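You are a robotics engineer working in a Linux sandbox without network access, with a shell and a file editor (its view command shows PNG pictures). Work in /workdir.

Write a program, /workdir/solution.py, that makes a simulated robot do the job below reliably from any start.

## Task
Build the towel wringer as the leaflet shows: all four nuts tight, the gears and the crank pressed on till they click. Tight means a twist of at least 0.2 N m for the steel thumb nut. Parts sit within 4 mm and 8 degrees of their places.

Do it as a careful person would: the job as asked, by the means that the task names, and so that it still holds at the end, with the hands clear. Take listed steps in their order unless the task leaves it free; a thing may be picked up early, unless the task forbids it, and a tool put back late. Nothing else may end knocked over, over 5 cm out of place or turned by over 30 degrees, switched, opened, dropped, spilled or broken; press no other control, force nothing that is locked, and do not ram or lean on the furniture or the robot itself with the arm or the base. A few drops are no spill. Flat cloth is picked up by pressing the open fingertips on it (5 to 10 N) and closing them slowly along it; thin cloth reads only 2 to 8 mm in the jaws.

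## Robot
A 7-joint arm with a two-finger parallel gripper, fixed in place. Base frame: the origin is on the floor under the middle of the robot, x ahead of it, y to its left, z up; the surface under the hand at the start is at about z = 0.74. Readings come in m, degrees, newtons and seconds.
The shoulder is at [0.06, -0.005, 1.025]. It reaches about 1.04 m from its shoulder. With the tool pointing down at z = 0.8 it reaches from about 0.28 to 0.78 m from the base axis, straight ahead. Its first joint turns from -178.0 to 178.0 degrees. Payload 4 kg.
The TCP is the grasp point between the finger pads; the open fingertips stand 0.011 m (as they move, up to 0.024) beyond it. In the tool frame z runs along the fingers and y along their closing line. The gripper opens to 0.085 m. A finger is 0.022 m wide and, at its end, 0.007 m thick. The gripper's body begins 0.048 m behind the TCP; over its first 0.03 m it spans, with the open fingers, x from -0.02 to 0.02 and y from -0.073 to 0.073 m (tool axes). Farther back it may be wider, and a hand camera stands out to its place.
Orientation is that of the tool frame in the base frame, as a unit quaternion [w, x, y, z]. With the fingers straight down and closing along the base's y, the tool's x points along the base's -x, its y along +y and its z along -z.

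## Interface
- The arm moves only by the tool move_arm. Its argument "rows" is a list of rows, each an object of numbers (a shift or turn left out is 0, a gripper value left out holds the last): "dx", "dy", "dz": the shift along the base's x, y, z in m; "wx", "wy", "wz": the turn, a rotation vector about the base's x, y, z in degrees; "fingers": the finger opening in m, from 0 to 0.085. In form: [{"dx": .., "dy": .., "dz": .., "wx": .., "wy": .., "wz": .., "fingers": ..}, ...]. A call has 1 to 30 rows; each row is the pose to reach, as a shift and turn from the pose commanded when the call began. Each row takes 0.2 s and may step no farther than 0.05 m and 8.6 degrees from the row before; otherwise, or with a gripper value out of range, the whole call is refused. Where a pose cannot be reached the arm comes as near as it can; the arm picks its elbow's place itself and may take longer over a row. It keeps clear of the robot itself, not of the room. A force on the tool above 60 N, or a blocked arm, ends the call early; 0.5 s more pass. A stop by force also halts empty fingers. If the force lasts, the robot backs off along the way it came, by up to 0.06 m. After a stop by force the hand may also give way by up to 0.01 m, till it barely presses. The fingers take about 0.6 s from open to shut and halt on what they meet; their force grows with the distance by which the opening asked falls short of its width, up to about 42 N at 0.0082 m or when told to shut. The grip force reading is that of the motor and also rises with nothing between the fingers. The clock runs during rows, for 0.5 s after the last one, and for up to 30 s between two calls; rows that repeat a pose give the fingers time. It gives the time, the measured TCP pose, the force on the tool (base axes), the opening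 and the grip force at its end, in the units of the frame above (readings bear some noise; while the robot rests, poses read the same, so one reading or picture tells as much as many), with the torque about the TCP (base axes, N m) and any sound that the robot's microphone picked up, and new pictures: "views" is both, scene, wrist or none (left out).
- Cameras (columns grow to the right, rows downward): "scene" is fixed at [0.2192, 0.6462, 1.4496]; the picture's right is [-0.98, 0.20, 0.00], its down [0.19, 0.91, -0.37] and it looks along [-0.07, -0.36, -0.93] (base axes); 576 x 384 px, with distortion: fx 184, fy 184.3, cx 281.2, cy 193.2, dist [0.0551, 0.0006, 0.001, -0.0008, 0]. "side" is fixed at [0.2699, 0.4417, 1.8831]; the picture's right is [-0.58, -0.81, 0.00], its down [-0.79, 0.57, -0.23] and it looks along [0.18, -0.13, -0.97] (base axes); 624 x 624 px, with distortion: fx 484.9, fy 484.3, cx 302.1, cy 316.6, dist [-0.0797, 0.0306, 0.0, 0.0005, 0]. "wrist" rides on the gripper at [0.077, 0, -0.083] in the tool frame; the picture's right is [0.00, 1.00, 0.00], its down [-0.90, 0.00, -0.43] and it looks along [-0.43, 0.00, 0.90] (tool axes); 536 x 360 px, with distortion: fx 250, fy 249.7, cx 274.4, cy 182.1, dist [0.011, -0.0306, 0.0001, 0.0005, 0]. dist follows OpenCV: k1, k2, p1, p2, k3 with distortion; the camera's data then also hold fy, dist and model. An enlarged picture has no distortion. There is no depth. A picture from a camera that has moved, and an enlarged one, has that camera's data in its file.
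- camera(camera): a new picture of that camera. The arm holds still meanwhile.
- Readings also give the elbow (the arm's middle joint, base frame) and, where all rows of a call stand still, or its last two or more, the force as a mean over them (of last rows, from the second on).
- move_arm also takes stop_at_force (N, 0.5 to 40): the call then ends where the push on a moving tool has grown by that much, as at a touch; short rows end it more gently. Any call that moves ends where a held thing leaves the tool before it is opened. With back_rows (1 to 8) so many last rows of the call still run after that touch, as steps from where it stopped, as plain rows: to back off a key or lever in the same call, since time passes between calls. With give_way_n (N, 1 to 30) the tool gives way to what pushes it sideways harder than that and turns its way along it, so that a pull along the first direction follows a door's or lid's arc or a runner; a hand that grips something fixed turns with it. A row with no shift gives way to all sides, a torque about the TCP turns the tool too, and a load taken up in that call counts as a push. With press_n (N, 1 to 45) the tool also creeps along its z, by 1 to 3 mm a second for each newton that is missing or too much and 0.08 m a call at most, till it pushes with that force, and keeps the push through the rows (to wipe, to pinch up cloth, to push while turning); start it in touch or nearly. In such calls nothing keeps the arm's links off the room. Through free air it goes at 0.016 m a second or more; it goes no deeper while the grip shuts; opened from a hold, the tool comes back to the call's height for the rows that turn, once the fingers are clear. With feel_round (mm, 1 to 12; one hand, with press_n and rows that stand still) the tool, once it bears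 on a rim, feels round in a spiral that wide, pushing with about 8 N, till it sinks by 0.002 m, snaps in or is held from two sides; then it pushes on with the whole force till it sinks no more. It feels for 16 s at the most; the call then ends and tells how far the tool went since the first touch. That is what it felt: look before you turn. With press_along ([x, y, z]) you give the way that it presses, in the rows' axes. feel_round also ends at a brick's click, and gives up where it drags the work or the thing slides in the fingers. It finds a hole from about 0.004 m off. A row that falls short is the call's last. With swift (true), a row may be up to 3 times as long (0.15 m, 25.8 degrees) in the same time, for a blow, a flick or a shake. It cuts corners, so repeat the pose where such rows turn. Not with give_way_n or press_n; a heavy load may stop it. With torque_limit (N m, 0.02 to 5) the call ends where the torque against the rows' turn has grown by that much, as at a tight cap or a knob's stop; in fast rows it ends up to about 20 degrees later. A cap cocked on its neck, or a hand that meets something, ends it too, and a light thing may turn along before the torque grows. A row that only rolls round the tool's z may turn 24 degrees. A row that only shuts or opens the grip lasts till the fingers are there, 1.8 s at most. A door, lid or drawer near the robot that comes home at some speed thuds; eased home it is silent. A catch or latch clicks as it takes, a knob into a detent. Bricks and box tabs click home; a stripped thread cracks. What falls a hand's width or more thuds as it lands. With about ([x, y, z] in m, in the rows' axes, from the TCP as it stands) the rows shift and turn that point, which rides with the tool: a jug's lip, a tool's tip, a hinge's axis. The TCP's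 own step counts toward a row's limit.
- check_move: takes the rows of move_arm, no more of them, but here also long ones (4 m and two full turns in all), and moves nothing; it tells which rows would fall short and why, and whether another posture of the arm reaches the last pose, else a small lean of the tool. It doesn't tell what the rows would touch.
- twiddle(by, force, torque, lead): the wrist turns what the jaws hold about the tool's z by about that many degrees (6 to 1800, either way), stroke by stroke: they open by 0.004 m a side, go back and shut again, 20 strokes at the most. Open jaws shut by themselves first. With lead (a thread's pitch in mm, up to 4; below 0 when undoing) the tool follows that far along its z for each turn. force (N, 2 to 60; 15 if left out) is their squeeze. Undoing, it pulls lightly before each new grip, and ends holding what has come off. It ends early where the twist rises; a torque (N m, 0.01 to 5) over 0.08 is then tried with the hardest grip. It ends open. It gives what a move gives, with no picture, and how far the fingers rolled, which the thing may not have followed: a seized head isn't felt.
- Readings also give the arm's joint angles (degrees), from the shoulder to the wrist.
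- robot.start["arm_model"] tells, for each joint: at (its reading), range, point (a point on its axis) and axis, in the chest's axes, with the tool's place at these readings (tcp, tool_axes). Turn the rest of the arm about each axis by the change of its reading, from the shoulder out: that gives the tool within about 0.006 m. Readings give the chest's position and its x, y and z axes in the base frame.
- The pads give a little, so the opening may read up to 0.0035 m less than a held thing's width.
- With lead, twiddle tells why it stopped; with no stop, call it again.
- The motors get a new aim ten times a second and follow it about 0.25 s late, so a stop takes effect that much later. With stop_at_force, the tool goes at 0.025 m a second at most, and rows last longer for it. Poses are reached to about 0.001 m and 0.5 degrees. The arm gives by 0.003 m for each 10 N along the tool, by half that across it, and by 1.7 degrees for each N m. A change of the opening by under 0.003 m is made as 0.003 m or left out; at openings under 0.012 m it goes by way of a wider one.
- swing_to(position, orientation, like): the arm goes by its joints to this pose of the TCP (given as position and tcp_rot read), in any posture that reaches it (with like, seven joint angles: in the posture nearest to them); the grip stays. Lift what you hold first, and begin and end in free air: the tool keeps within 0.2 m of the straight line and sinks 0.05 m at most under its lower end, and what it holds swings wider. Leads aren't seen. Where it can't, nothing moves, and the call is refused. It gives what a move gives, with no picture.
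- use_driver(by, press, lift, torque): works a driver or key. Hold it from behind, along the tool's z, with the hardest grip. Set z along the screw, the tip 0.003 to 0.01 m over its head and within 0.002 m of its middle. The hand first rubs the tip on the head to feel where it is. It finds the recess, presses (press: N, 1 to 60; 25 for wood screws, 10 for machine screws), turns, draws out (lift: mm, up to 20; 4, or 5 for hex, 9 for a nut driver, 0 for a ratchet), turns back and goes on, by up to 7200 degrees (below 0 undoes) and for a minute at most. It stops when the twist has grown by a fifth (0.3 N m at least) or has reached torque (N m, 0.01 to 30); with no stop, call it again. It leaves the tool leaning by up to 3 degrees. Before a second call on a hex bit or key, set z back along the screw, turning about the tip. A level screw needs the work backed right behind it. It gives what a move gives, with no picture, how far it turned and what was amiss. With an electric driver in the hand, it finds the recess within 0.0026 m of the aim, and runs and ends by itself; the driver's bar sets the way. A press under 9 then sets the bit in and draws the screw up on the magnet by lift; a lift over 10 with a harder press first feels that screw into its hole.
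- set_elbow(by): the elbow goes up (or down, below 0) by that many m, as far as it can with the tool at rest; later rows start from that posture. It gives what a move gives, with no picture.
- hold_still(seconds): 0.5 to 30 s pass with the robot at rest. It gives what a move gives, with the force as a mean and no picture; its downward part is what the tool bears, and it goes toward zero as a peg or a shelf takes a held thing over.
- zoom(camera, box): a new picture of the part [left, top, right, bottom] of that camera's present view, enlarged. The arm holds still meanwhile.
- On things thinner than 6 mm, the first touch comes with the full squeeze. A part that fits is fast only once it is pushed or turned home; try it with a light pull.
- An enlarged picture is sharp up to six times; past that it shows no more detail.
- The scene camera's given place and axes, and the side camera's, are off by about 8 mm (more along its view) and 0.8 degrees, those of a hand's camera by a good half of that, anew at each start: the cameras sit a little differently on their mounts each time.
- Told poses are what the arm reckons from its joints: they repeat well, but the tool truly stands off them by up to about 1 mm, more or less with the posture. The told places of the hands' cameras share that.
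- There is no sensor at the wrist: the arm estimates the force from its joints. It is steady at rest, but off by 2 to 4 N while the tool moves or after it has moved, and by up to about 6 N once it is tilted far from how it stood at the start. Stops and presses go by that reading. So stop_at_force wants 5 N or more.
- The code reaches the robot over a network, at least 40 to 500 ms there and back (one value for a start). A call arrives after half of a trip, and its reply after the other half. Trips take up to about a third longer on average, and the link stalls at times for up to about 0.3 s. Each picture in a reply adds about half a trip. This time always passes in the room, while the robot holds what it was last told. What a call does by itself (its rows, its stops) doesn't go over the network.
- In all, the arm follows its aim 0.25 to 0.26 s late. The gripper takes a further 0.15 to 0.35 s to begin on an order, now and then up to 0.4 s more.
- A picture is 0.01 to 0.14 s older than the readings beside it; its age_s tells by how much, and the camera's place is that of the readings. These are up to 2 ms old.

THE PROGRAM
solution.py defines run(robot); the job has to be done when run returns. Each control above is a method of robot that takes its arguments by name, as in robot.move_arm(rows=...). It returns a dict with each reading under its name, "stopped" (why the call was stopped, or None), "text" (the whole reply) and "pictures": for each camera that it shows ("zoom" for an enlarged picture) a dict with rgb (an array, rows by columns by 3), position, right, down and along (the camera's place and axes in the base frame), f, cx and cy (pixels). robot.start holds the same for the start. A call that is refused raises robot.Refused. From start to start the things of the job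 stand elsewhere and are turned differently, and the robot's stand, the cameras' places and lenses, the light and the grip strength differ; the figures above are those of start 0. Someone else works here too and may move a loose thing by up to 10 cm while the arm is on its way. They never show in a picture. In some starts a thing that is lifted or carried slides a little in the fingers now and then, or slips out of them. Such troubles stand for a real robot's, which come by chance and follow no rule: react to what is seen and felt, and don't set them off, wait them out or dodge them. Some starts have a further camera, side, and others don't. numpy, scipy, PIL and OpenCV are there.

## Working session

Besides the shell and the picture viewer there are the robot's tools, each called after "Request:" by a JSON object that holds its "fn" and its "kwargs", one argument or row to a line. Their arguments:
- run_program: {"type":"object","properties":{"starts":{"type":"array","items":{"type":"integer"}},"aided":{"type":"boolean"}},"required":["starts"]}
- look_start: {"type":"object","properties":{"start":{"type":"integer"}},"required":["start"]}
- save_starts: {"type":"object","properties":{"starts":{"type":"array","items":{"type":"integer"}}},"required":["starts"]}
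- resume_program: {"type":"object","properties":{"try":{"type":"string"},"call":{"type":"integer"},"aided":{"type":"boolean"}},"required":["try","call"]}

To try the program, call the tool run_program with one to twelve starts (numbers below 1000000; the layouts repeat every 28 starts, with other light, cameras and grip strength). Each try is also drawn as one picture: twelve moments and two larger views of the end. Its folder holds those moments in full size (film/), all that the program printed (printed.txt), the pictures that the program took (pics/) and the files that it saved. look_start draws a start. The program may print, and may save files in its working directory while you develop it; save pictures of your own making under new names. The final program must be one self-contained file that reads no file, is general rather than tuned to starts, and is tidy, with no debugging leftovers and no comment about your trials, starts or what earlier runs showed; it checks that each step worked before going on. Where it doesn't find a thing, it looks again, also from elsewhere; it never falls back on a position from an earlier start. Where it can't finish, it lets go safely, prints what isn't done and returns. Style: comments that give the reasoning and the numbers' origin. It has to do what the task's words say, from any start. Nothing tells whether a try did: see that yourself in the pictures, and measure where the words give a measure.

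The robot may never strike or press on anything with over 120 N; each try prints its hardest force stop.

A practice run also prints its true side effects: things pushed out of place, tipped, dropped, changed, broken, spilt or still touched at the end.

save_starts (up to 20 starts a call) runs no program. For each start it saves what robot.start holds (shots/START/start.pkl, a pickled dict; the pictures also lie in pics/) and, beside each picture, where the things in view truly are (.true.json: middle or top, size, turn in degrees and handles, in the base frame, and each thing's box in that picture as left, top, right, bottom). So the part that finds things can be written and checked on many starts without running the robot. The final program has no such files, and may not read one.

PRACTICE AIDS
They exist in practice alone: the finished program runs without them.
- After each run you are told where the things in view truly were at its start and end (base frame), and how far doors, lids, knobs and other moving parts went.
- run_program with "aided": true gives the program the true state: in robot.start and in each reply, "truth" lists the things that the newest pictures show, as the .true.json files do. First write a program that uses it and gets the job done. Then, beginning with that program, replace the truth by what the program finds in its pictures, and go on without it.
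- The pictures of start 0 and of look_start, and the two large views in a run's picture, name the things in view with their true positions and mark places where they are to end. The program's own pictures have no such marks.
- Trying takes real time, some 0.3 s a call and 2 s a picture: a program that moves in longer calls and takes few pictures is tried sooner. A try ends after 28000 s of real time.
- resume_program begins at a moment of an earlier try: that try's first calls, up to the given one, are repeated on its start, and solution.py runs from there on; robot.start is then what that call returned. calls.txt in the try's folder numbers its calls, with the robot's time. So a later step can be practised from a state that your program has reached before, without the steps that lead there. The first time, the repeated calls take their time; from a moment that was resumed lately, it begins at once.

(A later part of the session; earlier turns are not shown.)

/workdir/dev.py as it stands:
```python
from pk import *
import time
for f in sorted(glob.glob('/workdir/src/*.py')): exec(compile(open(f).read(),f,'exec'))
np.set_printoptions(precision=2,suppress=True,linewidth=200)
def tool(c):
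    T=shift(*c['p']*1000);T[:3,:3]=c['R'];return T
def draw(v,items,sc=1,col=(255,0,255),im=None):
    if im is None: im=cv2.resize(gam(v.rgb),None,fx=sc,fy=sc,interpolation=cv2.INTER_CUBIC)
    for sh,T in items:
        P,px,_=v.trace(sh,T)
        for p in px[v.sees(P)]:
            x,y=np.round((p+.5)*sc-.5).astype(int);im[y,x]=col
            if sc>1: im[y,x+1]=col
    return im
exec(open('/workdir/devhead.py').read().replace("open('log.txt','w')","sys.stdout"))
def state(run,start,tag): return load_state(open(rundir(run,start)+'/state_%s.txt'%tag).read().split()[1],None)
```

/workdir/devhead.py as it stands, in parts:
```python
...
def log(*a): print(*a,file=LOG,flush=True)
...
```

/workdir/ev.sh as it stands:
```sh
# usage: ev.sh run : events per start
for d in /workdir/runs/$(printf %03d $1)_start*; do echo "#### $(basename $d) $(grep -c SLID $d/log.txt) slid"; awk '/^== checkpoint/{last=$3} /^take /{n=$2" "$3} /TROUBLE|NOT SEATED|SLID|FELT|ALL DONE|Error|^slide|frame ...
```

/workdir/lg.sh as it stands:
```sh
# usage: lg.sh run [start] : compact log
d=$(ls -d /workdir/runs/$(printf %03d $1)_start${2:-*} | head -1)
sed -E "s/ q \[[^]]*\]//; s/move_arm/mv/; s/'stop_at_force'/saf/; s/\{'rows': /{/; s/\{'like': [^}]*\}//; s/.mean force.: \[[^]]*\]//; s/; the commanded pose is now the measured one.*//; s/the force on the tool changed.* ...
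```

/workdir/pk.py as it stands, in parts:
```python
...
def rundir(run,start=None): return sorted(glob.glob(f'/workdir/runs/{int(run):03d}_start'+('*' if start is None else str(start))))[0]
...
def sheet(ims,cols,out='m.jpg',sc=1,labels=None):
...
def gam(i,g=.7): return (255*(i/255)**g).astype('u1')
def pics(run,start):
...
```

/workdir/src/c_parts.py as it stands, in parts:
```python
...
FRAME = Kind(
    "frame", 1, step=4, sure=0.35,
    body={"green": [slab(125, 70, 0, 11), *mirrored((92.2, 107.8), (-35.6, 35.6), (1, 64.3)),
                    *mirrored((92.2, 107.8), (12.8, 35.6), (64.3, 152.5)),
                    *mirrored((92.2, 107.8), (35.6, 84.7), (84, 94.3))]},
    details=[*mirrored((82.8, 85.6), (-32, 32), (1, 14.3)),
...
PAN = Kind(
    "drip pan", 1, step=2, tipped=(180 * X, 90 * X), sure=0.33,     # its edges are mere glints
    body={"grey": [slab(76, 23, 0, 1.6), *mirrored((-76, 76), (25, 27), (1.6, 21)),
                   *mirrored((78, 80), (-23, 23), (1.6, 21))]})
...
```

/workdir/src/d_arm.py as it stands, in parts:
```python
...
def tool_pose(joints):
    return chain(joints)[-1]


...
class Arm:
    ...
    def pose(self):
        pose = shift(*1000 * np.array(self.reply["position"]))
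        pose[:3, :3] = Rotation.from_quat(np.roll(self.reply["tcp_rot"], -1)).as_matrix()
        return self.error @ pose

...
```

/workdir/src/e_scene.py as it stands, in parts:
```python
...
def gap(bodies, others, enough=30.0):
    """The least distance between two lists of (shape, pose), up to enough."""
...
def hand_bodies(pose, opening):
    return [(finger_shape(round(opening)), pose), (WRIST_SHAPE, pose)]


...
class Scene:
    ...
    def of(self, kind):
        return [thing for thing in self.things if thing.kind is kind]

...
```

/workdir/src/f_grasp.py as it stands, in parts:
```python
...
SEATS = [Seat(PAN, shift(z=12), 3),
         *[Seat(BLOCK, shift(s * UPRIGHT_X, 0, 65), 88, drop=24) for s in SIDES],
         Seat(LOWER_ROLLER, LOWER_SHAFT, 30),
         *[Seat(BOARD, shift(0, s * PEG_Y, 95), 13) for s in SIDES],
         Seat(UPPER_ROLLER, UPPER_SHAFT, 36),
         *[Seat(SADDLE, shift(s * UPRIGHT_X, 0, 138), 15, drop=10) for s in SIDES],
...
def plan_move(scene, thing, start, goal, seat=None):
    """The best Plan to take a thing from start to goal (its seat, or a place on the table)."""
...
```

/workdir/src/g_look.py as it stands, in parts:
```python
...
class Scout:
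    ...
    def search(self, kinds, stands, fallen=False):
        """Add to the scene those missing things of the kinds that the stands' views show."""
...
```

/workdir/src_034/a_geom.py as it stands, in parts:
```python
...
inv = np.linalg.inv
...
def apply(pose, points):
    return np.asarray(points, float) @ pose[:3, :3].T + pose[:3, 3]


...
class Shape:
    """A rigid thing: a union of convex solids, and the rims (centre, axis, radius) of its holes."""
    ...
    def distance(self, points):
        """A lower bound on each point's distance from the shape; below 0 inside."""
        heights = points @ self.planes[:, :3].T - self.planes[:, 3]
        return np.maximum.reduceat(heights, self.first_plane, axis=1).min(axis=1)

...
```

Request:
{"fn": "run_program", "kwargs": {
  "starts": [98,99,100,102,103,104,105,106,107,110,111,87],
  "aided": true
}}

```text
start 98: the program ran to its end; ended at 2205 s after 983 calls; force stops 0; side effects: none; picture: runs/042_start98/film.png
truly, at the start (base frame, m): wringer frame middle [0.565, 0.224, 0.841], turned 1.0 degrees; drip pan middle [0.367, 0.135, 0.751], turned -89.0 degrees; bearing block middle [0.335, -0.19, 0.753], turned -179.0 degrees; pressure saddle middle [0.449, -0.401, 0.752], turned -17.0 degrees; coil spring middle [0.433, -0.021, 0.753], turned -42.0 degrees; bearing block middle [0.567, 0.011, 0.753], turned -161.0 degrees; pressure saddle middle [0.572, -0.3, 0.752], turned -110.0 degrees; coil spring middle [0.448, 0.043, 0.753], turned 138.0 degrees; lower roller middle [0.371, 0.451, 0.768], turned -168.0 degrees; upper roller middle [0.448, 0.476, 0.768], turned -169.0 degrees; feed board middle [0.535, 0.474, 0.762], turned -90.0 degrees; feed board middle [0.611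, 0.473, 0.762], turned -90.0 degrees; bridge middle [0.656, -0.146, 0.762], turned -95.0 degrees; steel thumb nut middle [0.363, -0.356, 0.747], turned 135.0 degrees; steel thumb nut middle [0.309, -0.286, 0.747], turned 88.0 degrees; steel thumb nut middle [0.572, -0.135, 0.747], turned 154.0 degrees
truly, at the end (base frame, m): wringer frame middle [0.568, 0.193, 0.841], turned -15.0 degrees; drip pan middle [0.569, 0.192, 0.763], turned -15.0 degrees; bearing block middle [0.666, 0.167, 0.818], turned -15.0 degrees; pressure saddle middle [0.666, 0.167, 0.89], turned 165.0 degrees; coil spring middle [0.666, 0.167, 0.905], turned -34.0 degrees; bearing block middle [0.472, 0.218, 0.818], turned -15.0 degrees; pressure saddle middle [0.472, 0.218, 0.89], turned -15.0 degrees; coil spring middle [0.472, 0.218, 0.905], turned -176.0 degrees; lower roller middle [0.556, 0.197, 0.823], turned 75.0 degrees; upper roller middle [0.564, 0.193, 0.866], turned 75.0 degrees; feed board middle [0.553, 0.129, 0.839], turned 165.0 degrees; feed board middle [0.586, 0.256, 0.839], turned 166.0 degrees; bridge middle [0.568, 0.192, 0.924], turned -15.0 degrees; steel thumb nut middle [0.465, 0.191, 0.935], turned 164.0 degrees; steel thumb nut middle [0.479, 0.245, 0.935], turned 117.0 degrees; steel thumb nut middle [0.658, 0.14, 0.935], turned 147.0 degrees

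start 99: the program ran to its end; ended at 1709 s after 774 calls; force stops 0; side effects: none; picture: runs/042_start99/film.png
truly, at the start (base frame, m): wringer frame middle [0.346, 0.431, 0.841], turned -45.0 degrees; drip pan middle [0.258, 0.261, 0.751], turned -42.0 degrees; bearing block middle [0.344, 0.609, 0.753], turned -32.0 degrees; pressure saddle middle [0.478, 0.54, 0.752], turned 58.0 degrees; coil spring middle [0.443, 0.056, 0.753], turned 141.0 degrees; bearing block middle [0.715, 0.254, 0.753], turned 129.0 degrees; pressure saddle middle [0.26, 0.351, 0.752], turned -8.0 degrees; coil spring middle [0.542, 0.491, 0.753], turned 62.0 degrees; lower roller middle [0.055, 0.545, 0.768], turned -139.0 degrees; upper roller middle [0.111, 0.603, 0.768], turned -140.0 degrees; feed board middle [0.226, 0.766, 0.762], turned -63.0 degrees; feed board middle [0.294, 0.8, 0.762], turned -63.0 degrees; bridge middle [0.573, 0.266, 0.762], turned -49.0 degrees; steel thumb nut middle [0.569, 0.1, 0.747], turned 33.0 degrees; steel thumb nut middle [0.476, 0.127, 0.747], turned 64.0 degrees; steel thumb nut middle [0.406, 0.24, 0.747], turned -125.0 degrees
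truly, at the end (base frame, m): wringer frame middle [0.346, 0.432, 0.841], turned -45.0 degrees; drip pan middle [0.346, 0.432, 0.763], turned -45.0 degrees; bearing block middle [0.417, 0.361, 0.818], turned -45.0 degrees; pressure saddle middle [0.417, 0.361, 0.89], turned 135.0 degrees; coil spring middle [0.275, 0.502, 0.905], turned 165.0 degrees; bearing block middle [0.275, 0.502, 0.818], turned 135.0 degrees; pressure saddle middle [0.275, 0.503, 0.89], turned -45.0 degrees; coil spring middle [0.416, 0.362, 0.905], turned 87.0 degrees; lower roller middle [0.356, 0.422, 0.823], turned -135.0 degrees; upper roller middle [0.35, 0.429, 0.866], turned -135.0 degrees; feed board middle [0.393, 0.479, 0.839], turned -45.0 degrees; feed board middle [0.3, 0.385, 0.839], turned -45.0 degrees; bridge middle [0.346, 0.432, 0.924], turned -45.0 degrees; steel thumb nut middle [0.256, 0.482, 0.935], turned 63.0 degrees; steel thumb nut middle [0.437, 0.381, 0.935], turned 93.0 degrees; steel thumb nut middle [0.397, 0.341, 0.935], turned -74.0 degrees

start 100: the program ran to its end; ended at 2279 s after 852 calls; force stops 0; side effects: none; picture: runs/042_start100/film.png
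truly, at the start (base frame, m): wringer frame middle [0.609, 0.265, 0.841], turned 165.0 degrees; drip pan middle [0.38, 0.292, 0.751], turned -91.0 degrees; bearing block middle [0.874, -0.061, 0.753], turned -131.0 degrees; pressure saddle middle [0.608, -0.259, 0.752], turned -120.0 degrees; coil spring middle [0.575, 0.005, 0.753], turned 32.0 degrees; bearing block middle [0.439, -0.311, 0.753], turned 93.0 degrees; pressure saddle middle [0.392, 0.058, 0.752], turned 161.0 degrees; coil spring middle [0.624, 0.08, 0.753], turned 62.0 degrees; lower roller middle [0.381, 0.534, 0.768], turned -169.0 degrees; upper roller middle [0.458, 0.557, 0.768], turned -170.0 degrees; feed board middle [0.589, 0.569, 0.762], turned -109.0 degrees; feed board middle [0.66, 0.545, 0.762], turned -109.0 degrees; bridge middle [0.665, -0.1, 0.762], turned -90.0 degrees; steel thumb nut middle [0.37, -0.091, 0.747], turned 164.0 degrees; steel thumb nut middle [0.446, -0.136, 0.747], turned 55.0 degrees; steel thumb nut middle [0.451, -0.215, 0.747], turned -85.0 degrees
truly, at the end (base frame, m): wringer frame middle [0.561, 0.274, 0.841], turned 165.0 degrees; drip pan middle [0.562, 0.274, 0.763], turned -15.0 degrees; bearing block middle [0.658, 0.248, 0.818], turned 165.0 degrees; pressure saddle middle [0.465, 0.3, 0.89], turned -15.0 degrees; coil spring middle [0.658, 0.248, 0.905], turned 59.0 degrees; bearing block middle [0.465, 0.301, 0.818], turned 165.0 degrees; pressure saddle middle [0.657, 0.247, 0.89], turned -15.0 degrees; coil spring middle [0.464, 0.301, 0.905], turned 76.0 degrees; lower roller middle [0.548, 0.279, 0.823], turned 75.0 degrees; upper roller middle [0.556, 0.275, 0.866], turned 74.0 degrees; feed board middle [0.543, 0.21, 0.839],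 turned 165.0 degrees; feed board middle [0.579, 0.338, 0.839], turned 164.0 degrees; bridge middle [0.56, 0.275, 0.924], turned -15.0 degrees; steel thumb nut middle [0.664, 0.275, 0.935], turned 168.0 degrees; steel thumb nut middle [0.65, 0.221, 0.935], turned 49.0 degrees; steel thumb nut middle [0.472, 0.328, 0.935], turned -68.0 degrees

start 102: the program ran to its end; ended at 2034 s after 866 calls; force stops 0; side effects: none; picture: runs/042_start102/film.png
truly, at the start (base frame, m): wringer frame middle [0.609, 0.189, 0.841], turned -169.0 degrees; drip pan middle [0.368, 0.176, 0.751], turned 102.0 degrees; bearing block middle [0.422, -0.169, 0.753], turned 89.0 degrees; pressure saddle middle [0.378, -0.022, 0.752], turned 46.0 degrees; coil spring middle [0.706, 0.003, 0.753], turned 158.0 degrees; bearing block middle [0.489, -0.1, 0.753], turned 17.0 degrees; pressure saddle middle [0.552, -0.099, 0.752], turned -38.0 degrees; coil spring middle [0.451, 0.018, 0.753], turned 40.0 degrees; lower roller middle [0.428, 0.464, 0.768], turned -174.0 degrees; upper roller middle [0.507, 0.481, 0.768], turned -175.0 degrees; feed board middle [0.651, 0.492, 0.762], turned -86.0 degrees; feed board middle [0.727, 0.497, 0.762], turned -86.0 degrees; bridge middle [0.657, -0.151, 0.762], turned -90.0 degrees; steel thumb nut middle [0.635, 0.032, 0.747], turned -124.0 degrees; steel thumb nut middle [0.404, -0.26, 0.747], turned 177.0 degrees; steel thumb nut middle [0.558, -0.043, 0.747], turned -41.0 degrees
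truly, at the end (base frame, m): wringer frame middle [0.547, 0.223, 0.841], turned 167.0 degrees; drip pan middle [0.547, 0.224, 0.763], turned 167.0 degrees; bearing block middle [0.45, 0.246, 0.818], turned 167.0 degrees; pressure saddle middle [0.645, 0.2, 0.89], turned -13.0 degrees; coil spring middle [0.45, 0.246, 0.905], turned -136.0 degrees; bearing block middle [0.645, 0.201, 0.818], turned 167.0 degrees; pressure saddle middle [0.45, 0.246, 0.89], turned -13.0 degrees; coil spring middle [0.644, 0.201, 0.905], turned 105.0 degrees; lower roller middle [0.534, 0.227, 0.823], turned 77.0 degrees; upper roller middle [0.542, 0.223, 0.866], turned 77.0 degrees; feed board middle [0.532, 0.159, 0.839], turned 167.0 degrees; feed board middle [0.563, 0.288, 0.839], turned 167.0 degrees; bridge middle [0.547, 0.223, 0.924], turned -13.0 degrees; steel thumb nut middle [0.443, 0.219, 0.935], turned -152.0 degrees; steel thumb nut middle [0.65, 0.228, 0.935], turned -132.0 degrees; steel thumb nut middle [0.638, 0.173, 0.935], turned -49.0 degrees

start 103: the program ran to its end; ended at 2208 s after 859 calls; force stops 0; side effects: none; picture: runs/042_start103/film.png
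truly, at the start (base frame, m): wringer frame middle [0.492, 0.137, 0.841], turned 86.0 degrees; drip pan middle [0.352, 0.166, 0.751], turned -93.0 degrees; bearing block middle [0.645, 0.161, 0.753], turned -8.0 degrees; pressure saddle middle [0.299, -0.258, 0.752], turned 178.0 degrees; coil spring middle [0.371, -0.049, 0.753], turned 105.0 degrees; bearing block middle [0.382, -0.2, 0.753], turned -47.0 degrees; pressure saddle middle [0.519, -0.04, 0.752], turned -89.0 degrees; coil spring middle [0.395, -0.251, 0.753], turned 92.0 degrees; lower roller middle [0.386, 0.452, 0.768], turned -176.0 degrees; upper roller middle [0.465, 0.466, 0.768], turned -177.0 degrees; feed board middle [0.54, 0.479, 0.762], turned -91.0 degrees; feed board middle [0.616, 0.478, 0.762], turned -91.0 degrees; bridge middle [0.644, -0.157, 0.762], turned -71.0 degrees; steel thumb nut middle [0.407, -0.119, 0.747], turned 66.0 degrees; steel thumb nut middle [0.629, 0.074, 0.747], turned -51.0 degrees; steel thumb nut middle [0.46, -0.113, 0.747], turned 136.0 degrees
truly, at the end (base frame, m): wringer frame middle [0.492, 0.137, 0.841], turned 86.0 degrees; drip pan middle [0.493, 0.136, 0.763], turned 86.0 degrees; bearing block middle [0.486, 0.037, 0.818], turned -94.0 degrees; pressure saddle middle [0.486, 0.037, 0.89], turned -94.0 degrees; coil spring middle [0.498, 0.237, 0.905], turned 101.0 degrees; bearing block middle [0.498, 0.237, 0.818], turned -94.0 degrees; pressure saddle middle [0.499, 0.237, 0.89], turned 86.0 degrees; coil spring middle [0.485, 0.037, 0.905], turned 108.0 degrees; lower roller middle [0.491, 0.123, 0.823], turned 176.0 degrees; upper roller middle [0.493, 0.132, 0.866], turned 176.0 degrees; feed board middle [0.426, 0.14, 0.839],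 turned -94.0 degrees; feed board middle [0.559, 0.132, 0.839], turned -94.0 degrees; bridge middle [0.492, 0.136, 0.924], turned 86.0 degrees; steel thumb nut middle [0.527, 0.235, 0.935], turned 113.0 degrees; steel thumb nut middle [0.471, 0.238, 0.935], turned -53.0 degrees; steel thumb nut middle [0.458, 0.039, 0.935], turned 167.0 degrees

start 104: the program ran to its end; ended at 1901 s after 817 calls; force stops 0; side effects: none; picture: runs/042_start104/film.png
truly, at the start (base frame, m): wringer frame middle [0.361, 0.544, 0.841], turned -45.0 degrees; drip pan middle [0.187, 0.47, 0.751], turned -12.0 degrees; bearing block middle [0.284, 0.303, 0.753], turned -111.0 degrees; pressure saddle middle [0.667, 0.562, 0.752], turned -86.0 degrees; coil spring middle [0.515, 0.454, 0.753], turned 125.0 degrees; bearing block middle [0.555, 0.181, 0.753], turned -168.0 degrees; pressure saddle middle [0.579, 0.52, 0.752], turned -150.0 degrees; coil spring middle [0.602, 0.26, 0.753], turned 2.0 degrees; lower roller middle [0.012, 0.626, 0.768], turned -114.0 degrees; upper roller middle [0.037, 0.702, 0.768], turned -115.0 degrees; feed board middle [0.145, 0.765, 0.762], turned -53.0 degrees; feed board middle [0.206, 0.81, 0.762], turned -53.0 degrees; bridge middle [0.636, 0.362, 0.762], turned -41.0 degrees; steel thumb nut middle [0.592, 0.141, 0.747], turned 106.0 degrees; steel thumb nut middle [0.642, 0.048, 0.747], turned 167.0 degrees; steel thumb nut middle [0.45, 0.239, 0.747], turned -133.0 degrees
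truly, at the end (base frame, m): wringer frame middle [0.341, 0.533, 0.841], turned -34.0 degrees; drip pan middle [0.341, 0.532, 0.763], turned -34.0 degrees; bearing block middle [0.258, 0.59, 0.818], turned -34.0 degrees; pressure saddle middle [0.259, 0.59, 0.89], turned -34.0 degrees; coil spring middle [0.258, 0.59, 0.905], turned -169.0 degrees; bearing block middle [0.424, 0.477, 0.818], turned 146.0 degrees; pressure saddle middle [0.424, 0.477, 0.89], turned 146.0 degrees; coil spring middle [0.423, 0.477, 0.905], turned 18.0 degrees; lower roller middle [0.352, 0.525, 0.823], turned -124.0 degrees; upper roller middle [0.345, 0.531, 0.866], turned -124.0 degrees; feed board middle [0.379, 0.588, 0.839], turned -34.0 degrees; feed board middle [0.304, 0.479, 0.839], turned -34.0 degrees; bridge middle [0.342, 0.534, 0.924], turned -34.0 degrees; steel thumb nut middle [0.408, 0.454, 0.935], turned 151.0 degrees; steel thumb nut middle [0.44, 0.5, 0.935], turned -141.0 degrees; steel thumb nut middle [0.275, 0.613, 0.935], turned -127.0 degrees

start 105: the program ran to its end; ended at 1912 s after 781 calls; force stops 0; side effects: none; picture: runs/042_start105/film.png
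truly, at the start (base frame, m): wringer frame middle [0.328, 0.439, 0.841], turned -45.0 degrees; drip pan middle [0.201, 0.344, 0.751], turned -58.0 degrees; bearing block middle [0.553, 0.423, 0.753], turned -52.0 degrees; pressure saddle middle [0.39, 0.586, 0.752], turned 81.0 degrees; coil spring middle [0.579, 0.186, 0.753], turned -93.0 degrees; bearing block middle [0.468, 0.16, 0.753], turned -100.0 degrees; pressure saddle middle [0.492, 0.035, 0.752], turned -174.0 degrees; coil spring middle [0.387, 0.144, 0.753], turned 163.0 degrees; lower roller middle [0.02, 0.525, 0.768], turned -138.0 degrees; upper roller middle [0.073, 0.586, 0.768], turned -138.0 degrees; feed board middle [0.147, 0.678, 0.762], turned -64.0 degrees; feed board middle [0.215, 0.711, 0.762], turned -64.0 degrees; bridge middle [0.655, 0.27, 0.762], turned -41.0 degrees; steel thumb nut middle [0.573, 0.495, 0.747], turned -84.0 degrees; steel thumb nut middle [0.417, 0.25, 0.747], turned 141.0 degrees; steel thumb nut middle [0.309, 0.175, 0.747], turned -136.0 degrees
truly, at the end (base frame, m): wringer frame middle [0.328, 0.439, 0.841], turned -45.0 degrees; drip pan middle [0.328, 0.44, 0.763], turned 135.0 degrees; bearing block middle [0.399, 0.369, 0.818], turned -44.0 degrees; pressure saddle middle [0.257, 0.51, 0.89], turned 135.0 degrees; coil spring middle [0.398, 0.369, 0.905], turned -97.0 degrees; bearing block middle [0.256, 0.51, 0.818], turned -44.0 degrees; pressure saddle middle [0.399, 0.369, 0.89], turned -45.0 degrees; coil spring middle [0.256, 0.51, 0.905], turned 179.0 degrees; lower roller middle [0.337, 0.43, 0.823], turned -134.0 degrees; upper roller middle [0.331, 0.437, 0.866], turned -135.0 degrees; feed board middle [0.282, 0.393, 0.839],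 turned -45.0 degrees; feed board middle [0.374, 0.487, 0.839], turned -44.0 degrees; bridge middle [0.328, 0.44, 0.924], turned -44.0 degrees; steel thumb nut middle [0.276, 0.529, 0.935], turned -69.0 degrees; steel thumb nut middle [0.38, 0.349, 0.935], turned 112.0 degrees; steel thumb nut middle [0.237, 0.49, 0.935], turned -125.0 degrees

start 106: the program ran to its end; ended at 2051 s after 814 calls; force stops 0; side effects: none; picture: runs/042_start106/film.png
truly, at the start (base frame, m): wringer frame middle [0.616, 0.237, 0.841], turned -82.0 degrees; drip pan middle [0.424, 0.237, 0.751], turned -95.0 degrees; bearing block middle [0.545, -0.105, 0.753], turned -167.0 degrees; pressure saddle middle [0.416, -0.085, 0.752], turned 158.0 degrees; coil spring middle [0.582, -0.197, 0.753], turned -2.0 degrees; bearing block middle [0.453, -0.255, 0.753], turned 61.0 degrees; pressure saddle middle [0.753, 0.186, 0.752], turned -93.0 degrees; coil spring middle [0.785, 0.084, 0.753], turned -150.0 degrees; lower roller middle [0.44, 0.504, 0.768], turned -174.0 degrees; upper roller middle [0.519, 0.52, 0.768], turned -175.0 degrees; feed board middle [0.662, 0.519, 0.762], turned -88.0 degrees; feed board middle [0.738, 0.522, 0.762], turned -88.0 degrees; bridge middle [0.715, -0.1, 0.762], turned -90.0 degrees; steel thumb nut middle [0.642, 0.067, 0.747], turned 134.0 degrees; steel thumb nut middle [0.614, 0.014, 0.747], turned -39.0 degrees; steel thumb nut middle [0.924, 0.04, 0.747], turned -128.0 degrees
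truly, at the end (base frame, m): wringer frame middle [0.616, 0.237, 0.841], turned -82.0 degrees; drip pan middle [0.616, 0.238, 0.763], turned 99.0 degrees; bearing block middle [0.63, 0.139, 0.818], turned -82.0 degrees; pressure saddle middle [0.63, 0.139, 0.89], turned 98.0 degrees; coil spring middle [0.63, 0.139, 0.905], turned 41.0 degrees; bearing block middle [0.602, 0.337, 0.818], turned 98.0 degrees; pressure saddle middle [0.602, 0.337, 0.89], turned -82.0 degrees; coil spring middle [0.603, 0.337, 0.905], turned -138.0 degrees; lower roller middle [0.617, 0.224, 0.823], turned -172.0 degrees; upper roller middle [0.617, 0.233, 0.866], turned -172.0 degrees; feed board middle [0.682, 0.247, 0.839], turned -82.0 degrees; feed board middle [0.551, 0.228, 0.839], turned -82.0 degrees; bridge middle [0.616, 0.237, 0.924], turned 98.0 degrees; steel thumb nut middle [0.63, 0.34, 0.935], turned -137.0 degrees; steel thumb nut middle [0.657, 0.142, 0.935], turned -46.0 degrees; steel thumb nut middle [0.574, 0.333, 0.935], turned 81.0 degrees

start 107: the program ran to its end; ended at 1934 s after 784 calls; force stops 0; side effects: none; picture: runs/042_start107/film.png
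truly, at the start (base frame, m): wringer frame middle [0.653, 0.145, 0.841], turned 93.0 degrees; drip pan middle [0.459, 0.178, 0.751], turned -20.0 degrees; bearing block middle [0.579, -0.271, 0.753], turned 123.0 degrees; pressure saddle middle [0.485, 0.006, 0.752], turned -65.0 degrees; coil spring middle [0.488, -0.438, 0.753], turned -25.0 degrees; bearing block middle [0.632, -0.029, 0.753], turned -107.0 degrees; pressure saddle middle [0.564, -0.121, 0.752], turned -110.0 degrees; coil spring middle [0.572, -0.192, 0.753], turned 105.0 degrees; lower roller middle [0.417, 0.447, 0.768], turned 171.0 degrees; upper roller middle [0.497, 0.443, 0.768], turned 170.0 degrees; feed board middle [0.612, 0.425, 0.762], turned -81.0 degrees; feed board middle [0.687, 0.437, 0.762], turned -81.0 degrees; bridge middle [0.665, -0.2, 0.762], turned -90.0 degrees; steel thumb nut middle [0.728, -0.072, 0.747], turned 55.0 degrees; steel thumb nut middle [0.378, -0.297, 0.747], turned -180.0 degrees; steel thumb nut middle [0.474, 0.094, 0.747], turned -14.0 degrees
truly, at the end (base frame, m): wringer frame middle [0.653, 0.145, 0.841], turned 93.0 degrees; drip pan middle [0.652, 0.146, 0.763], turned -87.0 degrees; bearing block middle [0.658, 0.046, 0.818], turned 93.0 degrees; pressure saddle middle [0.658, 0.046, 0.89], turned -87.0 degrees; coil spring middle [0.657, 0.045, 0.905], turned 7.0 degrees; bearing block middle [0.648, 0.246, 0.818], turned 93.0 degrees; pressure saddle middle [0.649, 0.246, 0.89], turned 93.0 degrees; coil spring middle [0.649, 0.245, 0.905], turned -179.0 degrees; lower roller middle [0.653, 0.132, 0.823], turned -177.0 degrees; upper roller middle [0.654, 0.141, 0.866], turned -177.0 degrees; feed board middle [0.72, 0.148, 0.839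], turned -87.0 degrees; feed board middle [0.587, 0.143, 0.839], turned -88.0 degrees; bridge middle [0.654, 0.145, 0.924], turned 93.0 degrees; steel thumb nut middle [0.686, 0.046, 0.935], turned 75.0 degrees; steel thumb nut middle [0.63, 0.044, 0.935], turned -125.0 degrees; steel thumb nut middle [0.621, 0.244, 0.935], turned 2.0 degrees

start 110: the program ran to its end; ended at 2096 s after 881 calls; force stops 0; side effects: none; picture: runs/042_start110/film.png
truly, at the start (base frame, m): wringer frame middle [0.503, 0.093, 0.841], turned -92.0 degrees; drip pan middle [0.352, 0.093, 0.751], turned -87.0 degrees; bearing block middle [0.546, -0.446, 0.753], turned -106.0 degrees; pressure saddle middle [0.331, -0.244, 0.752], turned -72.0 degrees; coil spring middle [0.485, -0.069, 0.753], turned 155.0 degrees; bearing block middle [0.412, -0.097, 0.753], turned 33.0 degrees; pressure saddle middle [0.475, -0.403, 0.752], turned -67.0 degrees; coil spring middle [0.307, -0.387, 0.753], turned -80.0 degrees; lower roller middle [0.35, 0.385, 0.768], turned 161.0 degrees; upper roller middle [0.429, 0.367, 0.768], turned 160.0 degrees; feed board middle [0.537, 0.37, 0.762], turned -90.0 degrees; feed board middle [0.613, 0.37, 0.762], turned -90.0 degrees; bridge middle [0.645, -0.269, 0.762], turned -94.0 degrees; steel thumb nut middle [0.555, -0.139, 0.747], turned 75.0 degrees; steel thumb nut middle [0.459, -0.187, 0.747], turned 35.0 degrees; steel thumb nut middle [0.315, -0.045, 0.747], turned 164.0 degrees
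truly, at the end (base frame, m): wringer frame middle [0.503, 0.093, 0.841], turned -92.0 degrees; drip pan middle [0.504, 0.093, 0.763], turned 88.0 degrees; bearing block middle [0.499, -0.007, 0.818], turned -92.0 degrees; pressure saddle middle [0.507, 0.193, 0.89], turned -92.0 degrees; coil spring middle [0.507, 0.193, 0.905], turned 22.0 degrees; bearing block middle [0.507, 0.193, 0.818], turned 88.0 degrees; pressure saddle middle [0.499, -0.007, 0.89], turned -92.0 degrees; coil spring middle [0.499, -0.007, 0.905], turned -24.0 degrees; lower roller middle [0.503, 0.079, 0.823], turned 178.0 degrees; upper roller middle [0.503, 0.088, 0.866], turned 178.0 degrees; feed board middle [0.569, 0.091, 0.839], turned -93.0 degrees; feed board middle [0.437, 0.095, 0.839], turned -92.0 degrees; bridge middle [0.502, 0.092, 0.924], turned 88.0 degrees; steel thumb nut middle [0.471, -0.006, 0.935], turned 48.0 degrees; steel thumb nut middle [0.535, 0.192, 0.935], turned 35.0 degrees; steel thumb nut middle [0.479, 0.194, 0.935], turned -82.0 degrees

start 111: the program ran to its end; ended at 2000 s after 780 calls; force stops 0; side effects: none; picture: runs/042_start111/film.png
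truly, at the start (base frame, m): wringer frame middle [0.518, 0.196, 0.841], turned -94.0 degrees; drip pan middle [0.33, 0.254, 0.751], turned -77.0 degrees; bearing block middle [0.417, 0.019, 0.753], turned -172.0 degrees; pressure saddle middle [0.485, -0.173, 0.752], turned 153.0 degrees; coil spring middle [0.354, -0.041, 0.753], turned -31.0 degrees; bearing block middle [0.36, 0.101, 0.753], turned -136.0 degrees; pressure saddle middle [0.685, 0.143, 0.752], turned 12.0 degrees; coil spring middle [0.319, 0.027, 0.753], turned 11.0 degrees; lower roller middle [0.338, 0.509, 0.768], turned -164.0 degrees; upper roller middle [0.413, 0.539, 0.768], turned -165.0 degrees; feed board middle [0.595, 0.553, 0.762], turned -99.0 degrees; feed board middle [0.67, 0.541, 0.762], turned -99.0 degrees; bridge middle [0.631, -0.088, 0.762], turned -79.0 degrees; steel thumb nut middle [0.453, -0.093, 0.747], turned 69.0 degrees; steel thumb nut middle [0.332, -0.103, 0.747], turned -144.0 degrees; steel thumb nut middle [0.306, -0.279, 0.747], turned -44.0 degrees
truly, at the end (base frame, m): wringer frame middle [0.518, 0.196, 0.841], turned -94.0 degrees; drip pan middle [0.519, 0.196, 0.763], turned 86.0 degrees; bearing block middle [0.511, 0.097, 0.818], turned -94.0 degrees; pressure saddle middle [0.525, 0.296, 0.89], turned 86.0 degrees; coil spring middle [0.511, 0.097, 0.905], turned -36.0 degrees; bearing block middle [0.524, 0.296, 0.818], turned -94.0 degrees; pressure saddle middle [0.511, 0.096, 0.89], turned -94.0 degrees; coil spring middle [0.525, 0.296, 0.905], turned 167.0 degrees; lower roller middle [0.517, 0.182, 0.823], turned 176.0 degrees; upper roller middle [0.518, 0.191, 0.866], turned 176.0 degrees; feed board middle [0.584, 0.192, 0.839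], turned -94.0 degrees; feed board middle [0.452, 0.201, 0.839], turned -94.0 degrees; bridge middle [0.517, 0.195, 0.924], turned 86.0 degrees; steel thumb nut middle [0.539, 0.094, 0.935], turned 100.0 degrees; steel thumb nut middle [0.497, 0.297, 0.935], turned -84.0 degrees; steel thumb nut middle [0.553, 0.294, 0.935], turned -6.0 degrees

start 87: the program ran to its end; ended at 1353 s after 648 calls; force stops 0; side effects: wr spring0 is still touched; picture: runs/042_start87/film.png
truly, at the start (base frame, m): wringer frame middle [0.662, -0.239, 0.841], turned 148.0 degrees; drip pan middle [0.444, -0.145, 0.751], turned 63.0 degrees; bearing block middle [0.657, -0.472, 0.753], turned 62.0 degrees; pressure saddle middle [0.478, -0.356, 0.752], turned 35.0 degrees; coil spring middle [0.268, -0.53, 0.753], turned 114.0 degrees; bearing block middle [0.417, -0.392, 0.753], turned 55.0 degrees; pressure saddle middle [0.356, -0.268, 0.752], turned -144.0 degrees; coil spring middle [0.614, -0.435, 0.753], turned 0.0 degrees; lower roller middle [0.698, 0.117, 0.768], turned 135.0 degrees; upper roller middle [0.761, 0.067, 0.768], turned 135.0 degrees; feed board middle [0.89, -0.04, 0.762], turned -111.0 degrees; feed board middle [0.961, -0.066, 0.762], turned -111.0 degrees; bridge middle [0.47, -0.535, 0.762], turned -116.0 degrees; steel thumb nut middle [0.305, -0.468, 0.747], turned 179.0 degrees; steel thumb nut middle [0.455, -0.264, 0.747], turned 103.0 degrees; steel thumb nut middle [0.318, -0.689, 0.747], turned 121.0 degrees
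truly, at the end (base frame, m): wringer frame middle [0.582, -0.145, 0.841], turned 127.0 degrees; drip pan middle [0.583, -0.145, 0.763], turned -53.0 degrees; bearing block middle [0.644, -0.224, 0.818], turned 127.0 degrees; pressure saddle middle [0.522, -0.066, 0.89], turned 127.0 degrees; coil spring middle [0.425, -0.488, 0.786], turned -6.0 degrees; bearing block middle [0.522, -0.065, 0.818], turned 127.0 degrees; pressure saddle middle [0.644, -0.224, 0.89], turned 127.0 degrees; coil spring middle [0.523, -0.065, 0.905], turned 67.0 degrees; lower roller middle [0.573, -0.133, 0.823], turned 37.0 degrees; upper roller middle [0.579, -0.141, 0.866], turned 37.0 degrees; feed board middle [0.53, -0.186, 0.839], turned -52.0 degrees; feed board middle [0.635, -0.106, 0.839], turned 128.0 degrees; bridge middle [0.47, -0.535, 0.762], turned -116.0 degrees; steel thumb nut middle [0.305, -0.468, 0.747], turned 179.0 degrees; steel thumb nut middle [0.455, -0.264, 0.747], turned 103.0 degrees; steel thumb nut middle [0.318, -0.689, 0.747], turned 121.0 degrees
```

```bash
cd /workdir; sh ev.sh 42 | grep -v 'REFUSED\|SLID\|frame again\|LEFT THE' | cut -c1-120
```

```text
#### 042_start100 1 slid
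  188 >s0 (drip pan) slide [-67.56 18.33 0. ] [ 0. 0. -0.] []
  569 >s6 (pressure saddle) TROUBLE it was no longer where it had been seen
  1329 >s18 (crank 4.0) ALL DONE
#### 042_start102 0 slid
  204 >s0 (drip pan) slide [-47.92 33.77 0. ] [ 0. 0. -25.] []
  240 >s0 (drip pan) slide [19.38 -4.93 0. ] [ 0. 0. -0.] []
  1222 >s16 (gear 2.5) FELT to -0.0
  1348 >s18 (crank 3.5) ALL DONE
#### 042_start103 0 slid
  190 >survey (drip pan) TROUBLE a move through free air ended early (stopped in row 6: the force on the tool changed by
  228 >survey (drip pan) TROUBLE a move through free air ended early (stopped in row 11: the force on the tool changed b
  280 >survey (drip pan) FELT to -1.0
  359 >s1 (bearing block) TROUBLE it was no longer where it had been seen
  1100 >s14 (thumb nut) FELT to 4.5
  1185 >s15 (gear 1.9) FELT to -1.3
  1358 >s18 (crank 3.6) ALL DONE
#### 042_start104 3 slid
  235 >s0 (drip pan) slide [-14.58 -17.35 0. ] [ 0. 0. 10.] []
  458 >s3 (feed board) FELT to -1.1
  1132 >s15 (gear 2.8) FELT to 13.6
  1180 >s16 (gear 2.8) FELT to -1.1
  1303 >s18 (crank 2.6) ALL DONE
#### 042_start105 1 slid
  187 >survey (drip pan) FELT to -0.1
  1070 >s15 (gear 2.3) FELT to 3.2
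  1075 >s15 (gear 2.3) FELT to -0.4
  1124 >s16 (gear 2.4) FELT to 0.1
  1224 >s18 (crank 3.7) ALL DONE
#### 042_start106 0 slid
  181 >survey (drip pan) FELT to -1.5
  1140 >s15 (gear 2.0) FELT to -0.8
  1189 >s16 (gear 2.0) FELT to 0.3
  1281 >s18 (crank 1.6) ALL DONE
#### 042_start107 2 slid
  181 >survey (drip pan) FELT to -0.4
  536 >s6 (pressure saddle) TROUBLE it was no longer where it had been seen
  1242 >s18 (crank 2.4) ALL DONE
#### 042_start110 1 slid
  194 >survey (drip pan) FELT to -1.6
  527 >s5 (upper roller) FELT to 6.7
  532 >s5 (upper roller) FELT to 4.4
  539 >s5 (upper roller) FELT to -1.1
  561 >s5 (upper roller) FELT to 6.4
  566 >s5 (upper roller) FELT to 1.4
  686 >s8 (spring 0.2) TROUBLE it was no longer where it had been seen
  722 >s8 (spring 0.1) FELT to -2.8
  1212 >s15 (gear 1.9) FELT to 14.1
  1217 >s15 (gear 1.9) FELT to 7.2
  1222 >s15 (gear 1.9) FELT to -0.7
  1270 >s16 (gear 2.7) FELT to 2.9
  1275 >s16 (gear 2.7) FELT to -0.1
  1387 >s17 (crank 1.8) FELT to -0.9
  1402 >s18 (crank 1.8) ALL DONE
#### 042_start111 2 slid
  697 >s10 (bridge 1.3) FELT to 1.8
  1079 >s15 (gear 1.7) FELT to -0.4
  1226 >s18 (crank 1.6) ALL DONE
#### 042_start87 1 slid
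  177 >survey (drip pan) FELT to -0.2
  186 >s0 (drip pan) slide [-72.3 96.59 0. ] [ 0. 0. -20.] []
  864 >s9 (spring 2.1) TROUBLE it does not sit in the fingers as it should
  907 >s9 (spring 2.1) TROUBLE it does not sit in the fingers as it should
  950 >s9 (spring 2.1) TROUBLE it does not sit in the fingers as it should
  993 >s9 (spring 2.1) TROUBLE it does not sit in the fingers as it should
  1036 >s9 (spring 2.1) TROUBLE it does not sit in the fingers as it should
  1067 >s9 (spring 2.1) TROUBLE it has slid too far in the fingers
#### 042_start98 0 slid
  200 >s0 (drip pan) slide [ -3.84 -33.72 0. ] [ 0. 0. -15.] []
  503 >s4 (feed board) FELT to 0.2
  1587 >s17 (crank 4.8) FELT to -0.4
  1602 >s18 (crank 4.8) ALL DONE
#### 042_start99 2 slid
  1209 >s18 (crank 1.7) ALL DONE
```

```bash
cd /workdir && W=150 sh lg.sh 42 87 | sed -n '800,866p;1040,1067p' | grep -v '^ #\|^route\|^feel' ; echo; W=175 sh lg.sh 42 103 | sed -n '176,192p;222,229p'; cat > t.py <<'E'
from pk import *
import re
L=open(rundir(42,87)+'/log.txt').read().split('\n')
ids=[int(l.split()[-1]) for l in L[835:866]+L[1050:1067] if ' pic ' in l]
P=pics(42,87)
sheet([gam(P[i]['rgb']) for i in ids],3,sc=.7,labels=ids)
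E
python t.py
```

```text
close_up spring [ 614.49 -434.61 740.09] [ 0.16 -0.13 -0. ] [ 0. -0. 0.03] 0.76 0.75
gripped spring 16.7 [ 0.5 -0.26 -0.34]
hold [-0.1 -0.1 -0. ] [ 0. -0.2 0. ] 0.66 [-0.2 0.1 2.4] [ -0. -12.7 -0. ] 0.59 
hold [-0.7 -0.2 0. ] [ 0. -0.3 0. ] 0.66 [-0.6 0. 2.1] [ 0. -11.4 0. ] 0.61 
frame [-0.02 0.47] [0.03] 0.63 121
hold [ 0. 0.4 -0. ] [ 0.1 -0.1 0. ] 0.63 [-0.2 0.6 2.3] [ -0. -12.2 0. ] 0.61 
frame [ 0.19 -0.46] [0.01] 0.58 111
slid to -0.3 of -1.5
close_up spring [521.87 -64.6 891.58] [ 0.35 0.7 -0.51] [-0.54 1.27 0. ] 0.79 0.68
== checkpoint s9 call 496 real 1313
take spring 2.1 [ 426.18 -486.42 748.78] [ 0. 20.52 18.5 ] [ 0. -0.97 -0.26] 14.0 0
close_up spring [ 425.19 -499.68 748.78] [ 0.32 -0.33 -0. ] [ 0. -0. -0.6] 0.51 0.60
close_up spring [ 425.62 -499.15 748.78] [ 0.43 0.53 -0. ] [ 0. -0. 0.81] 0.56 0.65
gripped spring 16.7 [-1.07 -0.06 -0.1 ]
hold [ 0.3 -0.2 -0.1] [0. 0.2 0.1] 0.50 [-0.2 0.1 -0. ] [-0. -8.5 0. ] 0.51 
hold [-0. -0.4 -0.1] [-0. 0. 0.] 0.36 [-0. -0.2 1.5] [-0. 19.5 0. ] 0.32 
frame [0.02 0.18] [-0.] 0.74 58
hold [0. 0. 0.] [ 0. 0. -0.] 0.00 [ 0. -0. 9.] [ 0. 20. 0.] 0.02 
TROUBLE it does not sit in the fingers as it should
close_up spring [ 424.29 -500.65 748.78] [-0.16 -0.45 -0. ] [ 0. -0. 0.28] 0.51 0.64
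take spring 2.1 [ 425.45 -487.7 748.78] [ 0. -20.52 18.5 ] [ 0. 0.97 -0.26] 14.0 0
close_up spring [ 423.9 -500.78 748.78] [-0.38 -0.13 -0. ] [-0. 0. -0.64] 0.50 0.66
close_up spring [ 424.28 -500.47 748.78] [ 0.37 0.31 -0. ] [-0. 0. 0.51] 0.54 0.63
gripped spring 16.5 [-0.33 0.26 -0.29]
hold [ 0.4 0. -0.1] [0. 0.1 0.1] 0.50 [-1.1 -0. -0. ] [ 0. -18. -0.] 0.71 SLID
TROUBLE it has slid too far in the fingers

close_up drip pan [351.99 165.91 740.13] [ 0.94 -0.14 -0. ] [-0. -0. -0.71] 0.43 1.00
 #98 mv {1} t 245.9 [349.7 142.5 768.3] F [0.3, -0.7, 1.3] w 55.3 33.6 {}
gripped drip pan 55.300000000000004 [-0.34 -0.72 0.47]
 #99 mv {5, saf: 20} t 247.7 [349.7 142.5 775.9] F [0.6, 0.0, -0.1] w 55.3 33.8 
feel [0. 0. 8.] left 0.0
 #100 mv {4, saf: 15} t 249.9 [349.7 142.4 805.9] F [-0.1, -1.1, -0.5] w 55.3 33.5 
 #101 camera pic 60
 #102 zoom pic 61
hold [ 0.5 -0.4 -0.2] [0.2 0.4 0.2] 0.45 [ 0.3 -0.4 -0. ] [0.4 2.1 0.3] 0.49 
route 1 190.0
 #103 mv {8} t 255.3 [349.9 142.4 929.9] F [-1.0, -1.2, -0.5] w 55.3 33.3 
 #104 swing_to t 268.6 [404.3 148.7 930. ] F [-1.0, -1.4, -0.5] w 55.3 33.7 
 #105 mv {11, saf: 15} t 272.6 [437.9 155.7 873. ] F [-5.2, -1.9, -0.2] w 55.6 34.0 stopped in row 6: touch
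 #106 mv {4} t 274.1 [433.1 154.2 884.8] F [-1.2, -0.7, -1.2] w 55.6 34.2 
TROUBLE a move through free air ended early (stopped in row 6: touch
 #107 mv {1} t 275.1 [433. 154.2 884.6] F [-1.2, -0.6, -1.1] w 55.6 34.0 {}
route 1 159.99999999999977
hold [ 0.8 -0. -0.3] [0.2 0.2 0.2] 0.42 [-0.1 -0.2 -0. ] [ 0.1 -2.9 -0.3] 0.49 
route 1 190.0
 #129 mv {8} t 329.0 [348.8 143.8 929.5] F [-0.7, -0.9, -0.8] w 54.9 33.6 
 #130 swing_to t 342.3 [344.7 141. 930.3] F [-1.2, -0.5, -0.2] w 54.9 33.5 
 #131 mv {14, saf: 15} t 349.3 [448.1 158.7 840. ] F [-2.3, -1.2, -1.0] w 55.3 33.6 stopped in row 11: touch
 #132 mv {4} t 350.9 [438.4 159.2 849.2] F [1.3, 2.9, -2.0] w 55.3 33.9 
TROUBLE a move through free air ended early (stopped in row 11: touch
 #133 mv {1} t 351.9 [438.4 159.2 849.2] F [0.9, 2.9, -2.0] w 55.3 34.1 {}
```

View /workdir/m.jpg

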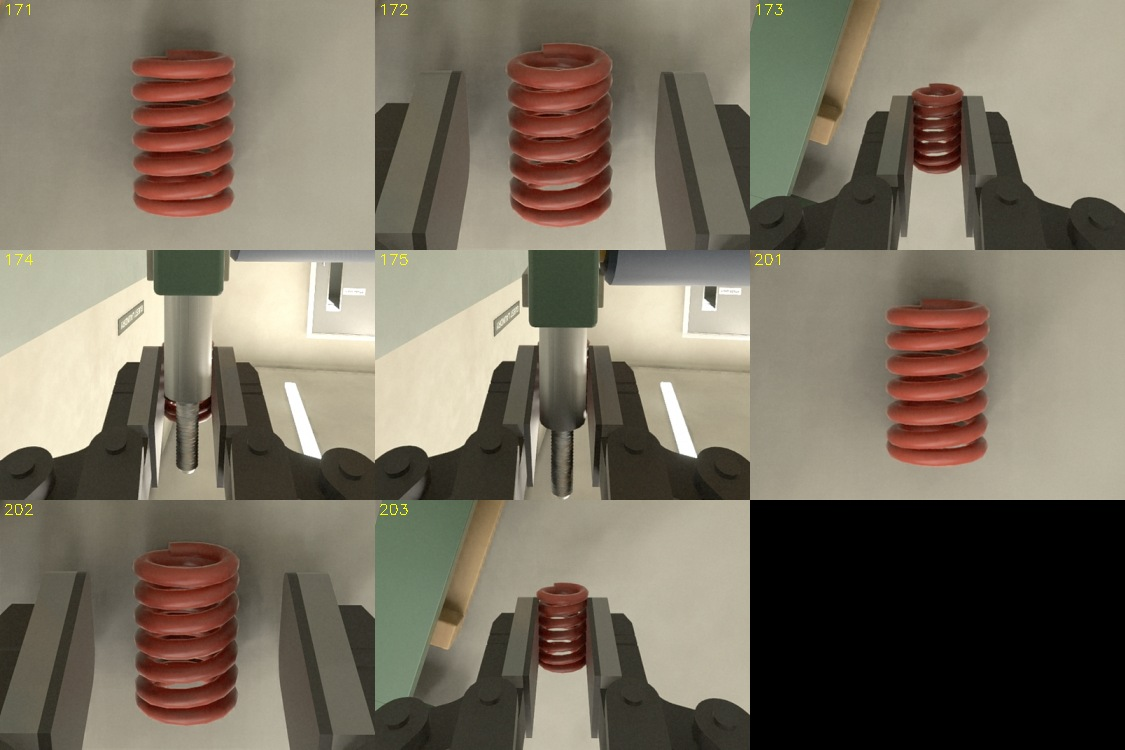

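```bash
cd /workdir && W=130 sh lg.sh 42 87 | grep -n 'spring\|stopover' | head -24 | cut -c1-120; sed -n '188p;226p' runs/042_start103/log.txt | cut -c80-330; cat > t.py <<'E'
exec(open('dev.py').read())
import re
w=state(42,103,'survey');sc=w.scene
L=open(rundir(42,103)+'/log.txt').read().split('\n')
pan=sc.of(PAN)[0];pl=plan_move(sc,pan,pan.pose,sc.frame.pose@SEATS[0].pose,SEATS[0])
print(pl.grasp.pose[:3,2:].T)
for l in L[180:232]:
  if 'the force on the tool' in l and l.startswith('  #'):
    q=np.array(eval(re.search(r' q (\[.*?\])',l)[1]),float);T=tool_pose(q);T[:3,3]=np.array(re.search(r' t \S+ \[(.*?)\]',l)[1].split(),float)
    print(q,'tool in frame',(inv(sc.frame.pose)@T)[:3].T.round(2).tolist())
    pts=apply(inv(T)@sc.frame.pose,Shape(FRAME.shape.solids,step=1).points)
    for nm,(sh,_) in zip('FW',hand_bodies(T,55)):
        for k,s in enumerate(sh.solids):
            d=Shape([s],step=100).distance(pts)
            if d.min()<20: print('   ',nm,k,round(d.min(),1),pts[d.argmin()].round())
    print('pan',gap([(PAN.shape,T@inv(pl.grasp.pose))],[(FRAME.shape,sc.frame.pose)]))
E
python t.py; grep 'take drip' runs/042_start103/log.txt
```

```text
100:candidate spring 0.51 [ 614.97 -434.99 753.09]
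102:close_up spring [ 614.03 -434.2 740.09] [-0.94 0.79 -0. ] [-0. -0. 0.] 0.70 0.65
103:candidate spring 0.46 [ 267.85 -530.13 753.09]
107:close_up spring [ 268.21 -529.44 740.09] [ 0.36 0.69 -0. ] [-0. 0. -0.] 0.72 0.54
270:stopover [ 384.33 -480.84 740.08]
646:stopover [ 378.96 -372.17 756.98]
724:take spring 0.1 [ 268.21 -529.44 753.09] [ 0. 0. 34.25] [ 0. 0. -1.] 14.0 0
728:close_up spring [ 268.59 -529.83 740.09] [ 0.38 -0.39 -0. ] [ 0. -0. -0.01] 0.76 0.77
733:close_up spring [ 268.61 -529.64 740.08] [ 0.02 0.19 -0. ] [ 0. 0. -0.01] 0.72 0.68
735:gripped spring 17.5 [0.25 0.77 0.61]
752:candidate spring 0.68 [ 426.85 -485.77 748.78]
754:close_up spring [ 425.03 -497.98 748.78] [-0.53 0.72 0. ] [-0. 0. 0.36] 0.46 0.89
757:close_up spring [ 424.82 -499.38 748.78] [-0.21 -1.4 -0. ] [ 0. -0. -0.47] 0.51 0.88
759:candidate spring 0.68 [ 426.86 -485.76 748.78]
762:close_up spring [ 425.19 -498.24 748.78] [-0.38 0.46 0. ] [-0. 0. 0.73] 0.52 0.87
765:close_up spring [ 425.02 -498.61 748.79] [-0.17 -0.37 0. ] [-0. 0. -1.2] 0.50 0.86
767:candidate spring 0.26 [ 606.52 -431.46 775.14]
770:close_up spring [ 596.88 -439.3 775.97] [ 0.96 -0.33 0.22] [ 0.61 -0.6 3.93] 0.37 0.53
773:close_up spring [ 597.48 -439.8 775.41] [ 0.6 -0.5 -0.56] [ 1.28 -1.55 0.01] 0.44 0.58
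775:candidate spring 0.24 [ 609.6 -429.58 775.44]
778:close_up spring [ 610.11 -444.54 780.64] [-0.23 -2.27 2.48] [-3.74 -1.14 -4.7 ] 0.37 0.69
781:close_up spring [ 610.22 -444.81 779.64] [ 0.11 -0.27 -1. ] [ 0.16 -0.06 -0.2 ] 0.26 0.63
783:candidate spring 0.20 [ 602.78 -434.8 780.02]
786:close_up spring [ 610.38 -433.47 766.62] [ 6.53 1.27 -0.45] [ -0.84 -12.21 -0.27] 0.34 0.71
 [-5.2, -1.9, -0.2] w 55.6 34.0 q [6, 25, -3, 116, -28, 39, 97] stopped in row 6: the force on the tool changed by as much as was asked; the commanded pose now lies on the row's line, as far along as the tool got {'stopped in row 6': "the force on the
 [-2.3, -1.2, -1.0] w 55.3 33.6 q [6, 30, -2, 116, -32, 34, 102] stopped in row 11: the force on the tool changed by as much as was asked; the commanded pose now lies on the row's line, as far along as the tool got {'stopped in row 11': "the force on 
[[ 0.34  0.   -0.94]
 [23.74  0.   28.21]]
[  6.  25.  -3. 116. -28.  39.  97.] tool in frame [[0.95, -0.04, 0.32], [-0.04, -1.0, -0.03], [0.32, 0.01, -0.95], [14.92, 54.92, 132.85]]
pan 1.9806691121425075
[  42.   39.    3.  118.   20.   39. -150.] tool in frame [[-0.94, -0.01, 0.34], [-0.01, 1.0, 0.01], [-0.34, 0.0, -0.94], [-4.03, 142.82, 31.83]]
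pan 30.0
[  42.   40.    3.  118.   20.   40. -150.] tool in frame [[-0.93, -0.02, 0.37], [-0.01, 1.0, 0.03], [-0.37, 0.02, -0.93], [-3.3, 142.37, 30.03]]
pan 30.0
[  6.  30.  -2. 116. -32.  34. 102.] tool in frame [[0.95, -0.05, 0.32], [-0.05, -1.0, -0.01], [0.32, -0.01, -0.95], [18.6, 44.94, 99.85]]
    W 2 8.8 [109.  11. -71.]
    W 4 18.2 [ -76.   23. -132.]
pan 5.418670400391079
take drip pan 2.3 [350.85 165.63 750.63] [23.74  0.   28.21] [ 0.34  0.   -0.94] 14.0 0
take drip pan 2.3 [350.28 165.68 750.63] [23.74  0.   28.21] [ 0.34  0.   -0.94] 14.0 0
take drip pan 2.3 [351.38 170.57 750.63] [23.74  0.   28.21] [ 0.34  0.   -0.94] 14.0 0
```

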